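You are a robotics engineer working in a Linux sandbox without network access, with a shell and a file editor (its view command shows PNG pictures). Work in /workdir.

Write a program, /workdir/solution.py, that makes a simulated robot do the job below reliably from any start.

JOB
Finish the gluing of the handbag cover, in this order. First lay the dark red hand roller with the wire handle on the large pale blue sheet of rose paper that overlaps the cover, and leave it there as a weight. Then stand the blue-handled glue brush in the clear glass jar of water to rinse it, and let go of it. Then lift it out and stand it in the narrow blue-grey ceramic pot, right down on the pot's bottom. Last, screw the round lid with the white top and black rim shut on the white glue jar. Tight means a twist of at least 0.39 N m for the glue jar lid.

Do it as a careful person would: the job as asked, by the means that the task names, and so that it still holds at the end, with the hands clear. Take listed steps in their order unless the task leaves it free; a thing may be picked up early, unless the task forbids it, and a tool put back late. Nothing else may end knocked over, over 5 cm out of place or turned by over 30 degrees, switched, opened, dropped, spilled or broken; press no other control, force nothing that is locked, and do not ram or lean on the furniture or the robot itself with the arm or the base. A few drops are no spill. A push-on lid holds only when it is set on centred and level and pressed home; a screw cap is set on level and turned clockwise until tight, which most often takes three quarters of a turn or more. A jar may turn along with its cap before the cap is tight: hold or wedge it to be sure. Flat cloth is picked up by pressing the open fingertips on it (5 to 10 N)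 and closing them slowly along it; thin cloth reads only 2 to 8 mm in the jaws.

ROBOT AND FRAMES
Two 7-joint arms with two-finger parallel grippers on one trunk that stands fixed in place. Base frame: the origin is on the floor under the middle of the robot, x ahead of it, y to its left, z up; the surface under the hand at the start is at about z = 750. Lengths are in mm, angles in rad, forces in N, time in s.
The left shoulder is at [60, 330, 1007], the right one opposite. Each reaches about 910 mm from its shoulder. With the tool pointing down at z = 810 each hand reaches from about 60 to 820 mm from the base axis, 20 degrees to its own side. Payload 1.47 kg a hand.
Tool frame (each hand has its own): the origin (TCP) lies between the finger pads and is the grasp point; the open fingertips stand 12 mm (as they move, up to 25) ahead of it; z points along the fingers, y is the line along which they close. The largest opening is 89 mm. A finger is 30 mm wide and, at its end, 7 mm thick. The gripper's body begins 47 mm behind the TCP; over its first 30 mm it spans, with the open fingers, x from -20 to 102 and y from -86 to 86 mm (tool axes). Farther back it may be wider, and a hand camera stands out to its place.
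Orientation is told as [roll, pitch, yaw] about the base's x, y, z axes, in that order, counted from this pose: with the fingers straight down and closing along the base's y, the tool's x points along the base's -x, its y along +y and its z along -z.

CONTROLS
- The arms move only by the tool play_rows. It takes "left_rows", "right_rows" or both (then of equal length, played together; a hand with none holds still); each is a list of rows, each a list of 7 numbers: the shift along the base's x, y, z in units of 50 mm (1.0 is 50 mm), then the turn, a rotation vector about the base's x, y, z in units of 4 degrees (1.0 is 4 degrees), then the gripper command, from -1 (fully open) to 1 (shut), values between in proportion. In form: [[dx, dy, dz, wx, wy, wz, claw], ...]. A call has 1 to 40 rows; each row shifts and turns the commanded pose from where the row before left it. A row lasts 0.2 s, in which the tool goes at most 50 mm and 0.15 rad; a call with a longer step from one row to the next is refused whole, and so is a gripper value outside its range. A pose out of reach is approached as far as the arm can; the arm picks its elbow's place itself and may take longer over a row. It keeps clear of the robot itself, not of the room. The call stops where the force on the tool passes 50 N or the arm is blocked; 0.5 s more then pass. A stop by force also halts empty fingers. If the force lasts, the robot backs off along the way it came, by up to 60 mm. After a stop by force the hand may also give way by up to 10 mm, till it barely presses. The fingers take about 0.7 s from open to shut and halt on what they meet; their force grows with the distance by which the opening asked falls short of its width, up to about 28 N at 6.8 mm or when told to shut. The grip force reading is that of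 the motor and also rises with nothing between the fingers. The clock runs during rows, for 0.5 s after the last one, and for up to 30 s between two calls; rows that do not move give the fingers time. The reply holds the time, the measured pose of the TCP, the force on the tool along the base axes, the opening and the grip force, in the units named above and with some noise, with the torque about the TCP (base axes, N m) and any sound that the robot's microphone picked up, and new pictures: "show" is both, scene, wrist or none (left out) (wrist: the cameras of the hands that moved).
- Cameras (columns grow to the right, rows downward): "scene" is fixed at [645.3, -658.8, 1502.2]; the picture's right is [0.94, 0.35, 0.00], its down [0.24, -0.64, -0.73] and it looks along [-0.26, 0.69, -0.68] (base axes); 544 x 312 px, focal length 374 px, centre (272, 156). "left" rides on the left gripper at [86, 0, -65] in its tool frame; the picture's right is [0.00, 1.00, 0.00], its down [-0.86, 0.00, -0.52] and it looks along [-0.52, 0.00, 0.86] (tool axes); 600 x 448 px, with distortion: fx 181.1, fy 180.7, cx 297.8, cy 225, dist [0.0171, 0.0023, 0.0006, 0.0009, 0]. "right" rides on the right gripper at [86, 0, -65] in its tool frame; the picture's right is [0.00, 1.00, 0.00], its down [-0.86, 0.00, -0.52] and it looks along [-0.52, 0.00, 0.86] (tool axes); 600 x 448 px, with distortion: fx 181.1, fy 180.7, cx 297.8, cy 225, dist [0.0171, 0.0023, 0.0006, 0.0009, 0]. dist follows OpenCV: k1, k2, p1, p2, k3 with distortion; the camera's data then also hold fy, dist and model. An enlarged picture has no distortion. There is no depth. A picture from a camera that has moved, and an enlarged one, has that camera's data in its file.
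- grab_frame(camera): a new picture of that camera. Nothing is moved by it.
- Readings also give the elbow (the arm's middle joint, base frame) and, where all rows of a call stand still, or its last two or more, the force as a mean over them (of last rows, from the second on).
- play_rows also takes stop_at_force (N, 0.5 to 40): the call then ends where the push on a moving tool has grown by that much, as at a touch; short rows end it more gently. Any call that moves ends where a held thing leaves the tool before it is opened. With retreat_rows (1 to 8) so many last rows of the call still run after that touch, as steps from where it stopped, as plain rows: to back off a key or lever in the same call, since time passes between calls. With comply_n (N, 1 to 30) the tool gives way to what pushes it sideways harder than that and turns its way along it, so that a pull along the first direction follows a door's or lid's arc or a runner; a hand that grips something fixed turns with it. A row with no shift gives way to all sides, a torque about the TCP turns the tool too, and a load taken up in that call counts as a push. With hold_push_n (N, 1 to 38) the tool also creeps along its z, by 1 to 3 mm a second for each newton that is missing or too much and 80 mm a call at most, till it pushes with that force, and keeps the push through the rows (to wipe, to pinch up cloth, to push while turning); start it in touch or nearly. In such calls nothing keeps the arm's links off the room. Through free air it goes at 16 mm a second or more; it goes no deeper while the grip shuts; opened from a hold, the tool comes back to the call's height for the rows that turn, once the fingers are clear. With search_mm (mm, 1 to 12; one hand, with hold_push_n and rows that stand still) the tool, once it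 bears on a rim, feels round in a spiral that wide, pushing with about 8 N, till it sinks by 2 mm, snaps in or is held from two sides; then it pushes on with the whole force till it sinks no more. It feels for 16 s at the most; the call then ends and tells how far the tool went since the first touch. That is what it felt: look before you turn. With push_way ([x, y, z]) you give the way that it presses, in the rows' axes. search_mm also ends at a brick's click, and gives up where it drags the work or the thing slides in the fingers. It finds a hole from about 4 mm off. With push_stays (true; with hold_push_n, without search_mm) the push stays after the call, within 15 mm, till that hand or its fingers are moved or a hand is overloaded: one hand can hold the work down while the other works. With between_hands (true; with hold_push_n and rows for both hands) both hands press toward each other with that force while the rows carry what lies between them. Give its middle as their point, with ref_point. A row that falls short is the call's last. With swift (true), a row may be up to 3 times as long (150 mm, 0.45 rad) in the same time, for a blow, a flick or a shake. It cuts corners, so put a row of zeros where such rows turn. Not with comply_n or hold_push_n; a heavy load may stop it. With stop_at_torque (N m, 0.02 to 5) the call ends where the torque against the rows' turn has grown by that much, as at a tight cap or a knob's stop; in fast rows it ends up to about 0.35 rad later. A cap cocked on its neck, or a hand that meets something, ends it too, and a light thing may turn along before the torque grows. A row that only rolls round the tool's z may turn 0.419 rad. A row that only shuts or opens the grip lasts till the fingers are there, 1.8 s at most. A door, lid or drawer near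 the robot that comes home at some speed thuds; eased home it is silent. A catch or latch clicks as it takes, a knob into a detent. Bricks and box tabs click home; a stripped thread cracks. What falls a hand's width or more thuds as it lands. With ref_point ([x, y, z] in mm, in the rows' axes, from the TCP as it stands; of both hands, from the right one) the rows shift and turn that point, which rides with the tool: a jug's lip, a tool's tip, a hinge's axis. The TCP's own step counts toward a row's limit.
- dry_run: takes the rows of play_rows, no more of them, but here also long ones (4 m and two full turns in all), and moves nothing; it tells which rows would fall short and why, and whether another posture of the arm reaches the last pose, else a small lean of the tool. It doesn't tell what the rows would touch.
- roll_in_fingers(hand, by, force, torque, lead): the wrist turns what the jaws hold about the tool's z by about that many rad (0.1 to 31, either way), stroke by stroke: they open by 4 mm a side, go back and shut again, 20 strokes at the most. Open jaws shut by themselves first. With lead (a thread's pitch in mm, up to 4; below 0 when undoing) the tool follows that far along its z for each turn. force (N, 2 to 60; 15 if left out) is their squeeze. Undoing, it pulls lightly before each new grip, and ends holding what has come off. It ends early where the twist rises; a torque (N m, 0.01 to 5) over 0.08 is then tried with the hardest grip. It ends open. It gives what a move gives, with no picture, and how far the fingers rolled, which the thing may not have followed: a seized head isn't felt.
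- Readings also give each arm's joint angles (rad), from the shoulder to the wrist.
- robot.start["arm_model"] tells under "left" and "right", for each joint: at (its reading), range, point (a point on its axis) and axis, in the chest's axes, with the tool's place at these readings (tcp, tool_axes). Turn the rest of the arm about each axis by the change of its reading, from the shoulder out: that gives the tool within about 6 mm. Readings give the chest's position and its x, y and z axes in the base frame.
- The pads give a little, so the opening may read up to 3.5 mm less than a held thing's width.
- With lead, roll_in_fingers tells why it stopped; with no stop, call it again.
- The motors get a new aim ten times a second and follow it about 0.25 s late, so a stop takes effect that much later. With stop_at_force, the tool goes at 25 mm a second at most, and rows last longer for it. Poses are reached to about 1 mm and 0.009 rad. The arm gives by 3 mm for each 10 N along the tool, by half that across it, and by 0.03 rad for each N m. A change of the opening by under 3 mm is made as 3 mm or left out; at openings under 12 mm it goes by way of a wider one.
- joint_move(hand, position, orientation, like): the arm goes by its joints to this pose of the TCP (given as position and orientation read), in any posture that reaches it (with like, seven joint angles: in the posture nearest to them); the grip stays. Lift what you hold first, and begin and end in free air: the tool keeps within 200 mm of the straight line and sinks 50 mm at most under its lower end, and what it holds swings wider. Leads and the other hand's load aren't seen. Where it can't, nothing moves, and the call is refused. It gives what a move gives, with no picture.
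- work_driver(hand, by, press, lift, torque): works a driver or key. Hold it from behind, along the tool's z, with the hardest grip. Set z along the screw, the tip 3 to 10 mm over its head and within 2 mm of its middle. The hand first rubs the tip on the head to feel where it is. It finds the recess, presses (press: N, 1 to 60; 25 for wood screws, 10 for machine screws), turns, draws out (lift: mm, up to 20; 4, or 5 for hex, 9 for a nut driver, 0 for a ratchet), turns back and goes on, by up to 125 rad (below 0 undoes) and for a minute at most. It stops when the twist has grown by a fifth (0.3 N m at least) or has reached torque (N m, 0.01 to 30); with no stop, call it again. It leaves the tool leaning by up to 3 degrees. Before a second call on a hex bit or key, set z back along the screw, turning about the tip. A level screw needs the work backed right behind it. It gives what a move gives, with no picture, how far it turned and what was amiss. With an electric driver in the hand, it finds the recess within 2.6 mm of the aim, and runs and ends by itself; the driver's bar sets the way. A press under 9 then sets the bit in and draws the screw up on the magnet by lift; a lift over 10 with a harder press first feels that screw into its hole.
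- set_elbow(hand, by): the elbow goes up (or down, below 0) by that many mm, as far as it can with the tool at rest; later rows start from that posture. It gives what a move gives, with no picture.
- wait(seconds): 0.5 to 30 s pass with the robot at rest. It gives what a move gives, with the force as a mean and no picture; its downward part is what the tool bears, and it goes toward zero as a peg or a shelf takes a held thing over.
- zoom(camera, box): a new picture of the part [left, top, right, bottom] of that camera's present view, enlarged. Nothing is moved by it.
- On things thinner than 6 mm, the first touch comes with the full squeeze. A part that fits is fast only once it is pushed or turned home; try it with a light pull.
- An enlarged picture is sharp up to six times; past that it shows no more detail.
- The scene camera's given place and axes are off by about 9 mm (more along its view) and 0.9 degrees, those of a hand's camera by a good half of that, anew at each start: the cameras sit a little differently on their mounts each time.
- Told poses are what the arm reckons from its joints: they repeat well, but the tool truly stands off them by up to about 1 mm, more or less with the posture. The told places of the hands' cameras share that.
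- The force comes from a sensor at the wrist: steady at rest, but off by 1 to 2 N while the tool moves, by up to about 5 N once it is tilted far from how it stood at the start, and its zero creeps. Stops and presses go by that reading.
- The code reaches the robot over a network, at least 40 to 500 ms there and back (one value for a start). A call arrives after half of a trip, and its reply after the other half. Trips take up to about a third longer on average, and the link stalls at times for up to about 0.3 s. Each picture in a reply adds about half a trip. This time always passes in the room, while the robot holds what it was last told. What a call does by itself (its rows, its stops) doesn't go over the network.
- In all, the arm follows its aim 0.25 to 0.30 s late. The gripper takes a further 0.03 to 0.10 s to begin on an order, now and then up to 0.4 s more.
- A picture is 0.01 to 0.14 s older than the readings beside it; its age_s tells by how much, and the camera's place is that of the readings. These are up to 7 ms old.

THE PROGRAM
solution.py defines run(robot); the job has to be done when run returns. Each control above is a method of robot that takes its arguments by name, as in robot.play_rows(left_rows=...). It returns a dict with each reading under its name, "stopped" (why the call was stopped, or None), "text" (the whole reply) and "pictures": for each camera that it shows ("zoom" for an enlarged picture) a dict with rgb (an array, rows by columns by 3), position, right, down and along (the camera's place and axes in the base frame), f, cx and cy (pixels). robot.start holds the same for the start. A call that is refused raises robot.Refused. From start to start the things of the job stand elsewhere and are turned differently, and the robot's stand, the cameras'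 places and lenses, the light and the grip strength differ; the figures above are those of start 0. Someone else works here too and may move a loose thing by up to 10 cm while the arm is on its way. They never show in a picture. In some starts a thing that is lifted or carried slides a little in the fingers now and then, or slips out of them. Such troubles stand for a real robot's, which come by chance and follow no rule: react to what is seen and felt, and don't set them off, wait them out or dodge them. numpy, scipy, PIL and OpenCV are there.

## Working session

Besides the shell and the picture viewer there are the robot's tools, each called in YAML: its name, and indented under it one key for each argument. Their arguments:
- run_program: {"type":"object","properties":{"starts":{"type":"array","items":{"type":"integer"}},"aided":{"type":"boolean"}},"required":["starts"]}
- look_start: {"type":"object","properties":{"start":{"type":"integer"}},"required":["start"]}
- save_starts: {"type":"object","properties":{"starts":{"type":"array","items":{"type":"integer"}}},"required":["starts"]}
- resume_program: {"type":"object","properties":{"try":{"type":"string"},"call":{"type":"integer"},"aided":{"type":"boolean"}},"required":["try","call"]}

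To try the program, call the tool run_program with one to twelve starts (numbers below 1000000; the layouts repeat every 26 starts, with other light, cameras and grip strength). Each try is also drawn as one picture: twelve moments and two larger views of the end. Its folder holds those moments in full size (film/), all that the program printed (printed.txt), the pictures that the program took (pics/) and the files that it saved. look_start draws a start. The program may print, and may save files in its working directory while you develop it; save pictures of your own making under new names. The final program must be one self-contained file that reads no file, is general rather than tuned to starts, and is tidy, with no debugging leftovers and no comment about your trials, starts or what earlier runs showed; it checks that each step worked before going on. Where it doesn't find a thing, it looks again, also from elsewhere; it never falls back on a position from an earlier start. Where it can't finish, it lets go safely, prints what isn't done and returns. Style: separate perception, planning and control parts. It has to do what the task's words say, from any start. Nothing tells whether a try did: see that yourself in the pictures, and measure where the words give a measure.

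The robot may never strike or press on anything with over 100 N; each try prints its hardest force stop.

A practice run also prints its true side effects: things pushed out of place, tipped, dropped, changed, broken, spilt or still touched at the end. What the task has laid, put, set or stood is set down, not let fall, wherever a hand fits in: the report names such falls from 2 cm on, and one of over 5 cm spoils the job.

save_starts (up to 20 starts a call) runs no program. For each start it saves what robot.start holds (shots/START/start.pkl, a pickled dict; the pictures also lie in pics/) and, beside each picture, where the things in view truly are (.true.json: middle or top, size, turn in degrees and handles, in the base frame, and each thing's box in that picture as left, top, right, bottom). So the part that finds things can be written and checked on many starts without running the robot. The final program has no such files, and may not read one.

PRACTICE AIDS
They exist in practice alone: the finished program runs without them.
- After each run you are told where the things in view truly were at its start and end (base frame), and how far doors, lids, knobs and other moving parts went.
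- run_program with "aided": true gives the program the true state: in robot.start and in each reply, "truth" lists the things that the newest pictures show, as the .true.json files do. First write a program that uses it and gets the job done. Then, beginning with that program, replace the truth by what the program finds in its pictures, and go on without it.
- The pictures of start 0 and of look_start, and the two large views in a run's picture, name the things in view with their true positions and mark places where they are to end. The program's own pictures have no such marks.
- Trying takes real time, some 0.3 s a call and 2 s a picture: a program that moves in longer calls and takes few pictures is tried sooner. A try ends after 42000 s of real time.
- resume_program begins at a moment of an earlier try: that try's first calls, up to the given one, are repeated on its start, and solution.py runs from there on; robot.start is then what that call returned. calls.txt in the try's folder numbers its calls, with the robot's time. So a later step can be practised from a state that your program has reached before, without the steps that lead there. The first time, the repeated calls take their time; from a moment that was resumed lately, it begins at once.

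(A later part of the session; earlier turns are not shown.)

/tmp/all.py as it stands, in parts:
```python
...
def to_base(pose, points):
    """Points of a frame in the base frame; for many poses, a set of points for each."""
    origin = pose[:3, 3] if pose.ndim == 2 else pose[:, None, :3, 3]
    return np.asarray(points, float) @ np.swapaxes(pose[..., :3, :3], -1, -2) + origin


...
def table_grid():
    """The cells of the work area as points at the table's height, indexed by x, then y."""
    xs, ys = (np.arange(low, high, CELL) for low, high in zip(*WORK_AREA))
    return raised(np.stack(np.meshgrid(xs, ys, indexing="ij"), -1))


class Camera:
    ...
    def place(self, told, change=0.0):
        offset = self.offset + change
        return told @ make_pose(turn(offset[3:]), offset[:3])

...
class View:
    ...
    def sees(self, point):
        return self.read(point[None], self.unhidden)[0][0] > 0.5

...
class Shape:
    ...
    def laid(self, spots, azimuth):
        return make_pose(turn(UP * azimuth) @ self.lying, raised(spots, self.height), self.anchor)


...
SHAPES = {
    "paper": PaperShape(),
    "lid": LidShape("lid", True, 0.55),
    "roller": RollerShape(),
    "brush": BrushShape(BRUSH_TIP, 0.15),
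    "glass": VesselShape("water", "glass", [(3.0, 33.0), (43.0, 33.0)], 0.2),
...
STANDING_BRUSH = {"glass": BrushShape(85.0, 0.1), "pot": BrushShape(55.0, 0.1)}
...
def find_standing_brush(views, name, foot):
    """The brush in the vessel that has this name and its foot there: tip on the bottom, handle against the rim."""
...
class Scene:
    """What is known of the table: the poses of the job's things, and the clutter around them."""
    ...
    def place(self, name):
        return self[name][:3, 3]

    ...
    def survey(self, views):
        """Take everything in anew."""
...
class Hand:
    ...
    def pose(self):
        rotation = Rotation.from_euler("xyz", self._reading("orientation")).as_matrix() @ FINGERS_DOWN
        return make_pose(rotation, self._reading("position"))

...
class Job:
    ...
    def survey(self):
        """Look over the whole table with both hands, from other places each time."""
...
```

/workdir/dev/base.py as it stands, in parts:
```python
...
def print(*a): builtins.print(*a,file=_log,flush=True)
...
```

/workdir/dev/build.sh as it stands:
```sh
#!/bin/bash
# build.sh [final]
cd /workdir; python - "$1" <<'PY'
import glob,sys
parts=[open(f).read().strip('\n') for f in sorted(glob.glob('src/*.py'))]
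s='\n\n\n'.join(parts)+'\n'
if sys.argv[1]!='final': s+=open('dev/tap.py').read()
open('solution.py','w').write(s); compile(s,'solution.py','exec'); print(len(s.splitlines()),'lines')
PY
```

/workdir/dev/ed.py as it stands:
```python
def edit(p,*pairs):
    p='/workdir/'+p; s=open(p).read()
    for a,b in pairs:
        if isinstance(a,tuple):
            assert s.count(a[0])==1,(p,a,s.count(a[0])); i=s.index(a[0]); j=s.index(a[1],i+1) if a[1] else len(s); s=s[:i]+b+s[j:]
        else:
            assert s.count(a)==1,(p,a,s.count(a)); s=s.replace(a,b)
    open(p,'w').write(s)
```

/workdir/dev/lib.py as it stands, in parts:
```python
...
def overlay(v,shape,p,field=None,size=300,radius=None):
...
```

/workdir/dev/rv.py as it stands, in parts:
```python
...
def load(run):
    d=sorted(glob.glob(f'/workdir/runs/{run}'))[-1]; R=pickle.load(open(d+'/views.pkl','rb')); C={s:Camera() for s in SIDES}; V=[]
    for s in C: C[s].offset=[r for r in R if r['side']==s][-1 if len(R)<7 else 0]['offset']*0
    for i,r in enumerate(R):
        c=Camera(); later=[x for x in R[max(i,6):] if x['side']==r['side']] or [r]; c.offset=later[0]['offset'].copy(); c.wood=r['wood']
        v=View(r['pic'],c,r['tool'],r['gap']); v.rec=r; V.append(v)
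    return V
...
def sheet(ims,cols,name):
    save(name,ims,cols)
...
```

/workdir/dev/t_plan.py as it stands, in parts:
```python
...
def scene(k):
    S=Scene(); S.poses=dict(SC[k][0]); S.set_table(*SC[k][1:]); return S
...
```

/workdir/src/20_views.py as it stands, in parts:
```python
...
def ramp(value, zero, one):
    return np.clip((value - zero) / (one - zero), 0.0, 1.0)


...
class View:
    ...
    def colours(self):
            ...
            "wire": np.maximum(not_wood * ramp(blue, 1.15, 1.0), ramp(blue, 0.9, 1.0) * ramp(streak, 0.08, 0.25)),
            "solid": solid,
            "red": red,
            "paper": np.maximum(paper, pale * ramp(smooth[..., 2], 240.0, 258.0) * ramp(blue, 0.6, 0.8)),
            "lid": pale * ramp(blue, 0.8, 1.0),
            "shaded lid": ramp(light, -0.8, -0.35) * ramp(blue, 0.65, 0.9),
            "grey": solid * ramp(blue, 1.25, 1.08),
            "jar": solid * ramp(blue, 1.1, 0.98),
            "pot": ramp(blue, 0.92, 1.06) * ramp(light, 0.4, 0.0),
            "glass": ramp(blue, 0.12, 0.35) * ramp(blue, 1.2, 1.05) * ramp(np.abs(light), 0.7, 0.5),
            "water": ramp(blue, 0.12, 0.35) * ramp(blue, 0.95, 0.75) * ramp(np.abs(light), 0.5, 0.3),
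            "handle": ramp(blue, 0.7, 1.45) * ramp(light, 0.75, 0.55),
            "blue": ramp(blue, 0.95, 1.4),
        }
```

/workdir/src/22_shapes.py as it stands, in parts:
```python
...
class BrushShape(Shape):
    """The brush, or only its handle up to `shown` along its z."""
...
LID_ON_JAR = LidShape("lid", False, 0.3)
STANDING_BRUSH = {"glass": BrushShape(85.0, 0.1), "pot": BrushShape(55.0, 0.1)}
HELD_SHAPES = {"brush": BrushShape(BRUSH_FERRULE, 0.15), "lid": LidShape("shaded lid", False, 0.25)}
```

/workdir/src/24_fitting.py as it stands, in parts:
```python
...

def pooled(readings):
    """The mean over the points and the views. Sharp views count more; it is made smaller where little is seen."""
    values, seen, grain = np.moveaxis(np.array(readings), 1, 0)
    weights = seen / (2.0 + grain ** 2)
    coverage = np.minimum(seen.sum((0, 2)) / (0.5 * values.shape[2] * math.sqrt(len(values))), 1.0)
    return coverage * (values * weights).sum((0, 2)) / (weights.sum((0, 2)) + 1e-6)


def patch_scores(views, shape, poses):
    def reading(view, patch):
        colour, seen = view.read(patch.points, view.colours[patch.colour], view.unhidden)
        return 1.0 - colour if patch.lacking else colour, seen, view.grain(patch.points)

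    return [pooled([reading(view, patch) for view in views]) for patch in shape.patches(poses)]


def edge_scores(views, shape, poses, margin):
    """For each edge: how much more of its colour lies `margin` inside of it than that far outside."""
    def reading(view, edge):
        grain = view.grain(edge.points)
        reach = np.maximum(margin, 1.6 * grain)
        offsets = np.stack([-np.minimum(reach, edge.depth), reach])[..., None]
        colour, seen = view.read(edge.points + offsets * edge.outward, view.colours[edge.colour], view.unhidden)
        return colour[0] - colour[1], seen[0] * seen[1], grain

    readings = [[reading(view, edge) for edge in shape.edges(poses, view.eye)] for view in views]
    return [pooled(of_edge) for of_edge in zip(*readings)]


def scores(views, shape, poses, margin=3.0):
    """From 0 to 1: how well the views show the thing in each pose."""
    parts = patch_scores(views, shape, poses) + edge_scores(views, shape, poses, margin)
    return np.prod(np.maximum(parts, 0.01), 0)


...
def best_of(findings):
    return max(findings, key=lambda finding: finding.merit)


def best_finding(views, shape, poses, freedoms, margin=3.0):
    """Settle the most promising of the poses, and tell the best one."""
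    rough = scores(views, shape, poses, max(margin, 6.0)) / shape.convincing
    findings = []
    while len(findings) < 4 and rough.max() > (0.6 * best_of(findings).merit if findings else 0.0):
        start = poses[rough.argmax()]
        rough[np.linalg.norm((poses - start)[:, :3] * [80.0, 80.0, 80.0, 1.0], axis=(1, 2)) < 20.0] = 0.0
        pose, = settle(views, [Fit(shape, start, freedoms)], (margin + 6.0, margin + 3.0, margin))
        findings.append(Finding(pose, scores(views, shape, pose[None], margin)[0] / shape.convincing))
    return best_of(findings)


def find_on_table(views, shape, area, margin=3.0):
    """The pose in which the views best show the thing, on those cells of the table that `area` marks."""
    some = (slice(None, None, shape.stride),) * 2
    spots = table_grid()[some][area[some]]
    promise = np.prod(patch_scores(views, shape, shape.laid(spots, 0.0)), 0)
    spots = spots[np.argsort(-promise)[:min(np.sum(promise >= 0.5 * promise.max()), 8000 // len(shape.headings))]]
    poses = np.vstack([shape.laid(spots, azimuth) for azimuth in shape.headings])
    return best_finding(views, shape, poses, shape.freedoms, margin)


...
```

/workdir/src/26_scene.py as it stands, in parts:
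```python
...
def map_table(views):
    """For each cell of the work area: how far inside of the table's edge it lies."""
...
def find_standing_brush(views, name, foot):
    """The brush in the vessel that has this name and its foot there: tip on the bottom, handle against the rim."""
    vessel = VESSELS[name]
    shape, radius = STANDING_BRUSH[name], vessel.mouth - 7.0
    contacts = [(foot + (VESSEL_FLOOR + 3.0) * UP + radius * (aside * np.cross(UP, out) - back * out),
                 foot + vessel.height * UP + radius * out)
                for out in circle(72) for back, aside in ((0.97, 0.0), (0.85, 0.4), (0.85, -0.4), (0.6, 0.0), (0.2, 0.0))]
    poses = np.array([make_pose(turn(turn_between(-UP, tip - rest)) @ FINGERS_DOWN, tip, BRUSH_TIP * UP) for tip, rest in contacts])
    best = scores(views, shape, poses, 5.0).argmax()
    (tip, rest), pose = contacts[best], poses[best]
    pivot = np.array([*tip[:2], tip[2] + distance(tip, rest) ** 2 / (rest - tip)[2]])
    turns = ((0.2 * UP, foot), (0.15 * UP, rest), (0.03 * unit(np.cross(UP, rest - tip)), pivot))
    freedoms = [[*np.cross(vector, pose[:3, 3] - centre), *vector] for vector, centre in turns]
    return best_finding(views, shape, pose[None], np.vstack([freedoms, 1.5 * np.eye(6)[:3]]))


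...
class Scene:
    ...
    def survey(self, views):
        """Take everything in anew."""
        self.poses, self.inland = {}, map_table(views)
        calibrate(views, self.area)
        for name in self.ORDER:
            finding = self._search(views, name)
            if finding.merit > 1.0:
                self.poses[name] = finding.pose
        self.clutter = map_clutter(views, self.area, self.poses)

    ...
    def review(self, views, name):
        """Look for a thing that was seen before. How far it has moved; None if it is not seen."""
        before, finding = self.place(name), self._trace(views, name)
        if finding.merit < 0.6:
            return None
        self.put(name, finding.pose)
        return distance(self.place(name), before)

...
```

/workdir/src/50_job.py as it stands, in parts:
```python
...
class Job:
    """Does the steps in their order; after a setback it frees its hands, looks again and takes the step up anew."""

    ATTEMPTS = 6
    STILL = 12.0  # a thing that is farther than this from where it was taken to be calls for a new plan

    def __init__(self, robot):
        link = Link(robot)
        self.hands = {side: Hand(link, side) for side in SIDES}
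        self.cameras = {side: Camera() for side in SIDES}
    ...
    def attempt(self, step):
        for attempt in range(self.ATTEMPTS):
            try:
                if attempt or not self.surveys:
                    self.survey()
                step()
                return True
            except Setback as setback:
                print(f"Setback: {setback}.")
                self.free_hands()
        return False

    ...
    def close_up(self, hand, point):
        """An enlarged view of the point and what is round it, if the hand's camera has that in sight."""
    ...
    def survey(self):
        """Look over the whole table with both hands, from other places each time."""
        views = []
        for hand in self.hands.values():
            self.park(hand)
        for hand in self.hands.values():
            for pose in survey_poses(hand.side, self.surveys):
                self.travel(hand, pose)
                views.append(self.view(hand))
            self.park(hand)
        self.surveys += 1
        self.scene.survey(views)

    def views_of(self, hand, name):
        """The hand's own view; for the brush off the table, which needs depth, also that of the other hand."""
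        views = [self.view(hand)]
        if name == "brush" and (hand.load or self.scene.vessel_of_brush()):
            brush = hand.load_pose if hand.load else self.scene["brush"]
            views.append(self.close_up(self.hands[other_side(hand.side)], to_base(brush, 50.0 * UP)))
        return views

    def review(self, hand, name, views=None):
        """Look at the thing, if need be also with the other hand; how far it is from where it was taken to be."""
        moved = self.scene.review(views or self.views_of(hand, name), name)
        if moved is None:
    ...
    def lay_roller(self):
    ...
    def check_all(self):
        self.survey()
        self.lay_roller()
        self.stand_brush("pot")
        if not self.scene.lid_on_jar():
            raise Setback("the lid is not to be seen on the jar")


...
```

View /workdir/v/rv.png

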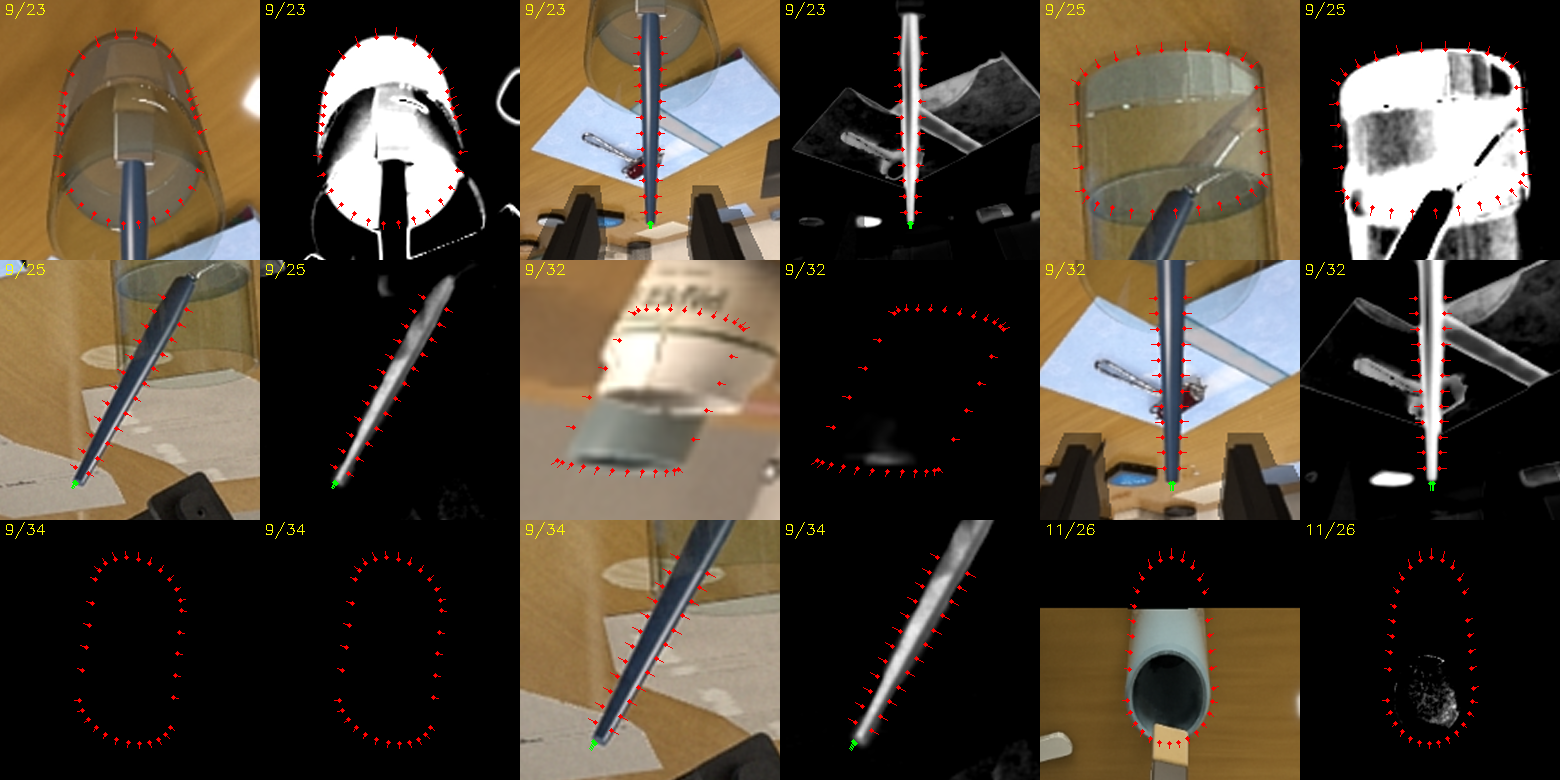

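```bash
cd /workdir/dev; python - <<'E'
from ed import edit
edit('src/24_fitting.py',
(('def pooled','def patch_scores'),'''def pooled(readings):
    """The mean over the points and the views, of which sharp ones count more; and how much of the points is seen."""
    values, seen, grain = np.moveaxis(np.array(readings), 1, 0)
    weights = seen / (2.0 + grain ** 2)
    return ((values * weights).sum((0, 2)) + 0.05) / (weights.sum((0, 2)) + 0.1), seen.mean(2).sum(0) / math.sqrt(len(seen))


def combined(parts):
    """From 0 to 1: the score of pooled parts that all have to fit, made smaller where little of them is seen."""
    means, coverage = np.moveaxis(np.array(parts), 1, 0)
    return np.prod(np.maximum(means, 0.01), 0) * np.minimum(2.0 * coverage.mean(0), 1.0) ** 2


'''),
('def patch_scores','def patch_parts'),('def edge_scores','def edge_parts'),
('''    """From 0 to 1: how well the views show the thing in each pose."""
    parts = patch_scores(views, shape, poses) + edge_scores(views, shape, poses, margin)
    return np.prod(np.maximum(parts, 0.01), 0)
''','''    """How well the views show the thing in each pose."""
    return combined(patch_parts(views, shape, poses) + edge_parts(views, shape, poses, margin))
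'''),
('np.prod(patch_scores(views, shape, shape.laid(spots, 0.0)), 0)','combined(patch_parts(views, shape, shape.laid(spots, 0.0)))'))
edit('src/26_scene.py',('best = scores(views, shape, poses, 5.0).argmax()','best = combined(edge_parts(views, shape, poses, 6.0)[:1]).argmax()'))
edit('src/20_views.py',('ramp(blue, 0.92, 1.06) * ramp(light, 0.4, 0.0),','ramp(blue + 0.3 * ramp(light, -0.5, -0.9), 0.92, 1.06) * ramp(light, 0.4, 0.0),'))
E
export OMP_NUM_THREADS=1; python t_rv.py 010 011; time python t_sv.py 010 011 2>&1 | grep -E "^[a-z]"
```

```text
brush        n22 merit med 2.1 low 1.92(011/10:0) 1.93(011/6:25) | err med 1.5 3.10(011/26:0) 2.96(011/6:25) | false 1.57(011/9:0) 0.90(011/6:0)
brush_glass  n6 merit med 2.6 low 1.49(011/7:33) 2.40(010/1:24) | err med 2.1 2.78(011/27:45) 2.45(011/7:67) | false 0.32(011/27:45) 0.25(010/1:24)
brush_pot    n19 merit med 3.7 low 2.10(011/28:39) 2.43(010/2:38) | err med 3.4 5.06(010/2:38) 4.50(010/4:38) | false 0.82(011/10:51) 0.31(011/8:51)
glass        n47 merit med 3.7 low 1.83(011/7:33) 1.93(011/7:39) | err med 1.2 3.60(011/26:0) 2.86(010/2:0) | false 1.17(011/10:0) 1.02(011/12:0)
jar          n47 merit med 2.0 low 1.50(011/11:49) 1.52(011/11:103) | err med 1.1 3.13(011/10:38) 2.95(011/10:51) | false 0.93(010/4:38) 0.89(011/10:38)
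lid          n30 merit med 1.8 low 1.67(011/7:0) 1.67(011/7:39) | err med 1.4 3.12(011/6:25) 3.11(011/6:119) | false 0.59(011/8:38) 0.45(011/6:49)
lid_on       n17 merit med 2.6 low 1.53(011/11:55) 1.76(011/11:49) | err med 2.0 4.46(011/8:51) 4.13(011/10:51) | false 0.64(011/26:39) 0.46(010/3:40)
nolid        n30 merit med nan low nan(010/1:0) nan(010/1:24) | err med nan nan(010/1:0) nan(010/1:24) | false 0.14(011/6:73) 0.03(011/6:25)
paper        n47 merit med 1.6 low 1.54(011/27:27) 1.55(011/7:39) | err med 1.6 2.50(011/10:51) 2.18(011/6:25) | false 0.82(010/4:38) 0.76(011/9:52)
pot          n47 merit med 2.4 low 1.49(011/28:39) 1.61(010/2:38) | err med 1.8 6.67(010/2:38) 4.10(011/26:0) | false 1.13(011/29:39) 0.84(010/1:24)
roller       n47 merit med 3.8 low 3.04(010/4:0) 3.06(011/9:0) | err med 1.9 3.67(011/6:0) 3.26(011/5:0) | false 0.03(011/10:38) 0.03(011/5:39)multiprocessing.pool.RemoteTraceback: 
"""
Traceback (most recent call last):
  File "/workdir/dev/t_rv.py", line 14, in one
    m=S.review(views,name); e=distance(centre(name,S[name]),T[TN[name]]['centre'])
  File "/tmp/all.py", line 830, in review
    before, finding = self.place(name), self._trace(views, name)
                                        ~~~~~~~~~~~^^^^^^^^^^^^^
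  File "/tmp/all.py", line 821, in _trace
    finding, spot = best_finding(views, shape, self[name][None], shape.freedoms), to_base(self[name], shape.anchor)
                    ~~~~~~~~~~~~^^^^^^^^^^^^^^^^^^^^^^^^^^^^^^^^^^^^^^^^^^^^^^^^
  File "/tmp/all.py", line 670, in best_finding
    return best_of(findings)
  File "/tmp/all.py", line 658, in best_of
    return max(findings, key=lambda finding: finding.merit)
ValueError: max() iterable argument is empty
"""

The above exception was the direct cause of the following exception:

Traceback (most recent call last):
  File "/workdir/dev/t_rv.py", line 19, in <module>
    with mp.Pool(2) as P: res=sum(P.map(one,runs,1),[])
                                  ~~~~~^^^^^^^^^^^^
ValueError: max() iterable argument is empty

real	2m45.326s
user	5m10.708s
sys	0m12.212s
```

```bash
cd /workdir/dev; python - <<'E'
from ed import edit
edit('src/24_fitting.py',
('np.minimum(2.0 * coverage.mean(0), 1.0) ** 2','np.minimum(1.5 * coverage.mean(0), 1.0) ** 2'),
('    while len(findings) < 4 and rough.max() > (0.6 * best_of(findings).merit if findings else 0.0):','    while not findings or (len(findings) < 4 and rough.max() > 0.6 * best_of(findings).merit):'))
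E
export OMP_NUM_THREADS=1; python t_rv.py 010 011; time python t_sv.py 010_start[12] 011_start{9,10,11,7,28,29} 2>&1 | grep -E "^[a-z]"
```

```text
brush     0 n48 none 0 (in sight 0: []) med 1.4 >7mm 2 16(011/27:23) 9(010/1:23) 4(011/27:13) 4(011/27:10)
brush     1 n48 none 0 (in sight 0: []) med 1.6 >7mm 1 22(010/3:12) 4(011/27:14) 4(011/27:13) 4(011/27:10)
brush     2 n48 none 5 (in sight 5: ['010/1:10', '011/11:10', '011/27:10']) med 1.5 >7mm 0 4(011/27:13) 4(011/27:26) 3(011/27:25) 3(011/27:34)
brush_in  0 n64 none 0 (in sight 0: []) med 1.6 >7mm 0 6(011/29:29) 5(011/9:26) 5(010/2:29) 4(011/28:29)
brush_in  1 n64 none 2 (in sight 2: ['011/12:23', '011/9:20']) med 1.7 >7mm 0 6(011/29:29) 5(011/9:26) 5(010/2:29) 4(010/1:33)
brush_in  2 n64 none 1 (in sight 1: ['011/12:23']) med 1.7 >7mm 0 6(011/29:29) 5(011/9:26) 5(010/2:29) 4(011/26:17)
glass     0 n92 none 20 (in sight 0: []) med 2.5 >7mm 0 5(010/2:17) 5(011/9:16) 5(010/2:16) 4(011/9:26)
glass     1 n92 none 21 (in sight 1: ['011/12:23']) med 3.0 >7mm 4 11(011/10:20) 10(011/9:20) 8(011/7:16) 7(011/11:20)
glass     2 n92 none 30 (in sight 10: ['010/2:17', '010/4:17', '011/10:17']) med 2.5 >7mm 0 5(011/9:16) 5(010/2:16) 4(010/3:25) 4(011/9:26)
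jar       0 n42 none 0 (in sight 0: []) med 1.1 >7mm 0 2(010/2:32) 2(011/11:34) 2(011/11:35) 2(010/2:34)
jar       1 n42 none 3 (in sight 3: ['011/10:46', '011/11:34', '011/12:33']) med 1.2 >7mm 0 3(011/8:34) 2(010/2:32) 2(011/11:35) 2(010/2:34)
jar       2 n42 none 15 (in sight 15: ['010/1:42', '011/10:33', '011/10:44']) med 1.2 >7mm 0 2(010/2:32) 2(011/11:35) 2(010/2:34) 2(011/8:34)
lid       0 n27 none 2 (in sight 0: []) med 1.9 >7mm 1 7(011/11:40) 4(011/10:36) 4(011/10:35) 3(010/4:36)
lid       1 n27 none 2 (in sight 0: []) med 1.9 >7mm 1 7(011/11:40) 4(011/10:36) 4(011/10:35) 3(010/4:36)
lid       2 n27 none 2 (in sight 0: []) med 1.9 >7mm 1 7(011/11:40) 4(011/10:36) 4(011/10:35) 3(010/4:36)
paper     0 n17 none 0 (in sight 0: []) med 1.4 >7mm 0 2(011/9:8) 2(011/8:8) 2(010/3:8) 2(011/26:8)
paper     1 n17 none 15 (in sight 15: ['010/2:8', '010/3:8', '010/4:8']) med 1.1 >7mm 0 1(010/3:10) 1(010/1:8)
paper     2 n17 none 7 (in sight 7: ['010/3:8', '011/11:8', '011/26:8']) med 1.3 >7mm 0 2(011/8:8) 1(011/7:8) 1(011/12:8) 1(010/2:8)
pot       0 n28 none 1 (in sight 0: []) med 1.8 >7mm 0 5(011/11:30) 4(010/1:39) 3(010/2:29) 3(010/1:36)
pot       1 n28 none 2 (in sight 1: ['010/3:28']) med 1.9 >7mm 0 5(011/11:30) 4(010/1:39) 3(010/1:36) 3(010/2:29)
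pot       2 n28 none 10 (in sight 9: ['010/3:28', '010/4:26', '011/10:26']) med 2.2 >7mm 0 5(011/11:30) 4(010/1:39) 3(010/1:36) 3(010/2:29)
roller    0 n48 none 0 (in sight 0: []) med 1.0 >7mm 0 2(011/6:9) 2(011/26:9) 2(011/27:9) 2(011/28:9)
roller    1 n48 none 0 (in sight 0: []) med 1.0 >7mm 0 5(010/1:6) 2(011/6:9) 2(011/27:9) 2(011/26:9)
roller    2 n48 none 0 (in sight 0: []) med 1.1 >7mm 0 2(011/6:9) 2(011/26:9) 2(011/27:9) 2(011/28:9)
brush        n10 merit med 2.1 low 0.31(010/2:38) 0.55(011/28:39) | err med 2.0 35.33(011/28:39) 32.88(010/2:38) | false 1.57(011/9:0) 0.82(011/28:0)
brush_glass  n5 merit med 2.6 low 1.49(011/7:33) 2.40(010/1:24) | err med 1.9 2.45(011/7:67) 2.37(011/7:39) | false 0.25(010/1:24) 0.24(011/7:22)
brush_pot    n9 merit med 4.1 low 2.61(010/1:48) 3.13(011/11:55) | err med 3.5 4.19(011/10:38) 4.11(011/10:51) | false 0.82(011/10:51) 0.30(011/9:52)
glass        n24 merit med 3.7 low 1.83(011/7:33) 1.93(011/7:39) | err med 1.2 2.86(010/2:0) 2.27(010/2:38) | false 1.17(011/10:0) 0.92(011/7:0)
jar          n24 merit med 2.1 low 1.50(011/11:49) 1.52(011/11:103) | err med 0.9 3.13(011/10:38) 2.95(011/10:51) | false 0.70(010/1:48) 0.64(011/10:38)
lid          n14 merit med 1.8 low 1.67(011/7:0) 1.67(011/7:39) | err med 1.4 2.33(011/9:0) 2.10(011/10:38) | false 0.43(011/11:0) 0.42(011/28:0)
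lid_on       n10 merit med 2.5 low 1.53(011/11:55) 1.76(011/11:49) | err med 2.0 4.13(011/10:51) 2.37(011/11:43) | false 0.44(011/11:43) 0.43(011/11:55)
nolid        n14 merit med nan low nan(010/1:0) nan(010/1:24) | err med nan nan(010/1:0) nan(010/1:24) | false 0.00(010/1:24) 0.00(011/10:0)
paper        n24 merit med 1.6 low 1.55(011/7:39) 1.56(011/7:67) | err med 1.6 2.50(011/10:51) 2.13(011/10:38) | false 0.76(011/9:52) 0.70(011/7:67)
pot          n24 merit med 2.3 low 1.49(011/28:39) 1.61(010/2:38) | err med 1.7 6.67(010/2:38) 3.97(011/28:0) | false 0.84(010/1:24) 0.78(010/1:0)
roller       n24 merit med 3.9 low 3.06(011/9:0) 3.26(011/29:0) | err med 2.0 2.80(011/10:51) 2.72(011/28:39) | false 0.01(011/7:22) 0.01(010/1:48)
real	1m28.567s
user	2m33.679s
sys	0m7.159s
```

```bash
cd /workdir/dev; python - <<'E'
from ed import edit
edit('src/24_fitting.py',('np.minimum(1.5 * coverage.mean(0), 1.0) ** 2','np.minimum(2.0 * coverage.mean(0), 1.0) ** 2'))
E
cat > t_ph.py <<'E'
from rv import *
ims=[]
def add(v,shape,p,field,label,radius=None):
    for f in (None,field):
        im=overlay(v,shape,p,f,size=200,radius=radius); cv2.putText(im,label,(4,14),0,0.5,(255,255,0),1); ims.append(im)
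    print(label,[(round(float(x[0][0]),2),round(float(x[1][0]),2)) for x in patch_parts([v],shape,p[None])+edge_parts([v],shape,p[None],3.0)])
V=load('011_start9'); S=Scene(); S.survey(V[:6])
print([find_standing_brush(V[:6],x,S.place(x)).merit for x in ('glass','pot')])
f=find_on_table(V[:6],SHAPES['brush'],S.area&(np.linalg.norm(table_grid()-S.place('brush'),axis=-1)>200)); print(f.merit,f.pose[:3,3])
f=find_standing_brush(V[:6],'pot',S.place('pot'))
for i in range(6):
    if V[i].sees(f.pose[:3,3]): add(V[i],STANDING_BRUSH['pot'],f.pose,'handle',f'9/{i}')
V=load('010_start2'); S=Scene(); S.survey(V[38:44]); f=find_standing_brush(V[38:44],'pot',S.place('pot')); print(f.merit)
for i in range(38,44):
    add(V[i],STANDING_BRUSH['pot'],f.pose,'handle',f'2/{i}',60)
sheet(ims,8,'rv')
E
python t_ph.py
```

```text
[np.float64(0.2475754704458483), np.float64(1.376233207825902)]
0.2797092098862737 [872.5 -99.3 759.7]
9/2 [(0.06, 0.61), (0.18, 1.0)]
9/5 [(0.37, 1.0), (0.6, 1.0)]
2.357716035116523
2/38 [(0.5, 0.0), (0.5, 0.0)]
2/39 [(0.5, 0.0), (0.5, 0.0)]
2/40 [(0.5, 0.0), (0.5, 0.0)]
2/41 [(0.5, 0.0), (0.5, 0.0)]
2/42 [(0.62, 1.0), (0.57, 1.0)]
2/43 [(0.5, 0.0), (0.5, 0.0)]
```

View /workdir/v/rv.png

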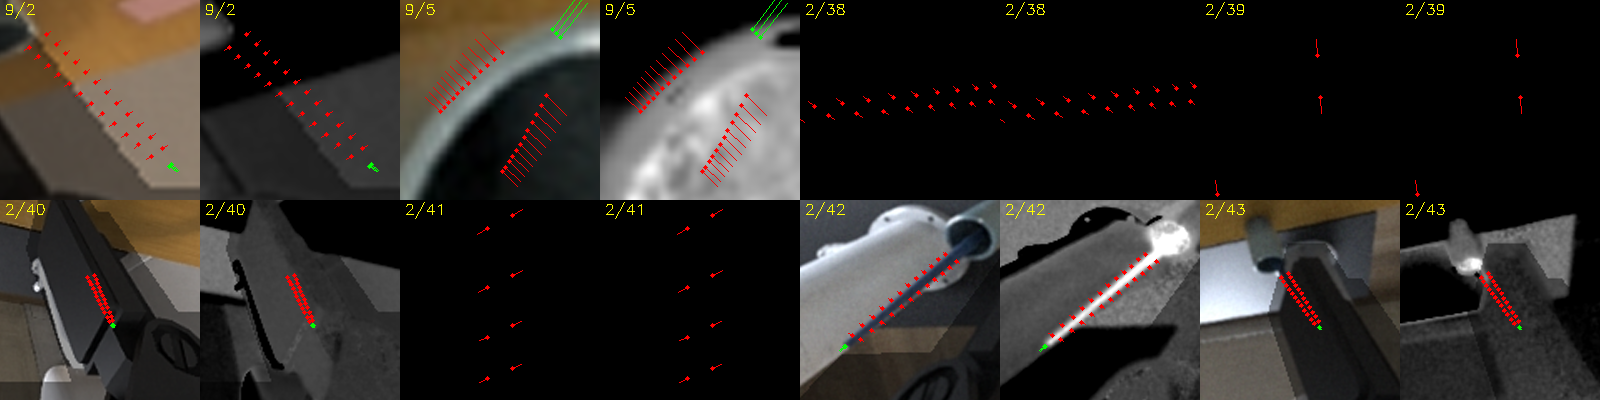

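```bash
cd /workdir/dev; python - <<'E'
from ed import edit
edit('src/22_shapes.py',('BrushShape(55.0, 0.1)','BrushShape(55.0, 0.16)'))
edit('src/26_scene.py',
('''        self.poses, self.inland = {}, map_table(views)
''','''        self.inland, self.poses = map_table(views), {}
'''))
edit('src/50_job.py',
('''        for attempt in range(self.ATTEMPTS):
            try:
                if attempt or not self.surveys:
                    self.survey()
''','''        for _ in range(self.ATTEMPTS):
            try:
                self.survey()
'''),
('''"""Does the steps in their order; after a setback it frees its hands, looks again and takes the step up anew."""''',
 '''"""Does the steps in their order, each after a look over the table; after a setback it takes the step up anew."""'''),
('''        self.surveys += 1
        self.scene.survey(views)
''','''        self.surveys += 1
        known = self.scene.poses
        self.scene.survey(views)
        for name in Scene.ORDER:
            if name in known and name not in self.scene.poses:
                self.look_again(name, known[name])

    def look_again(self, name, pose):
        """Look closely at the place where a thing was that the survey has missed."""
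        self.scene.poses[name] = pose
        spot = to_base(pose, SHAPES[name].anchor)
        if all(self.scene.review([self.close_up(hand, spot)], name) is None for hand in self.hands.values()):
            del self.scene.poses[name]
'''),
('''        self.survey()
        self.lay_roller()''','''        self.lay_roller()'''))
E
./build.sh
```

```text
1974 lines
```

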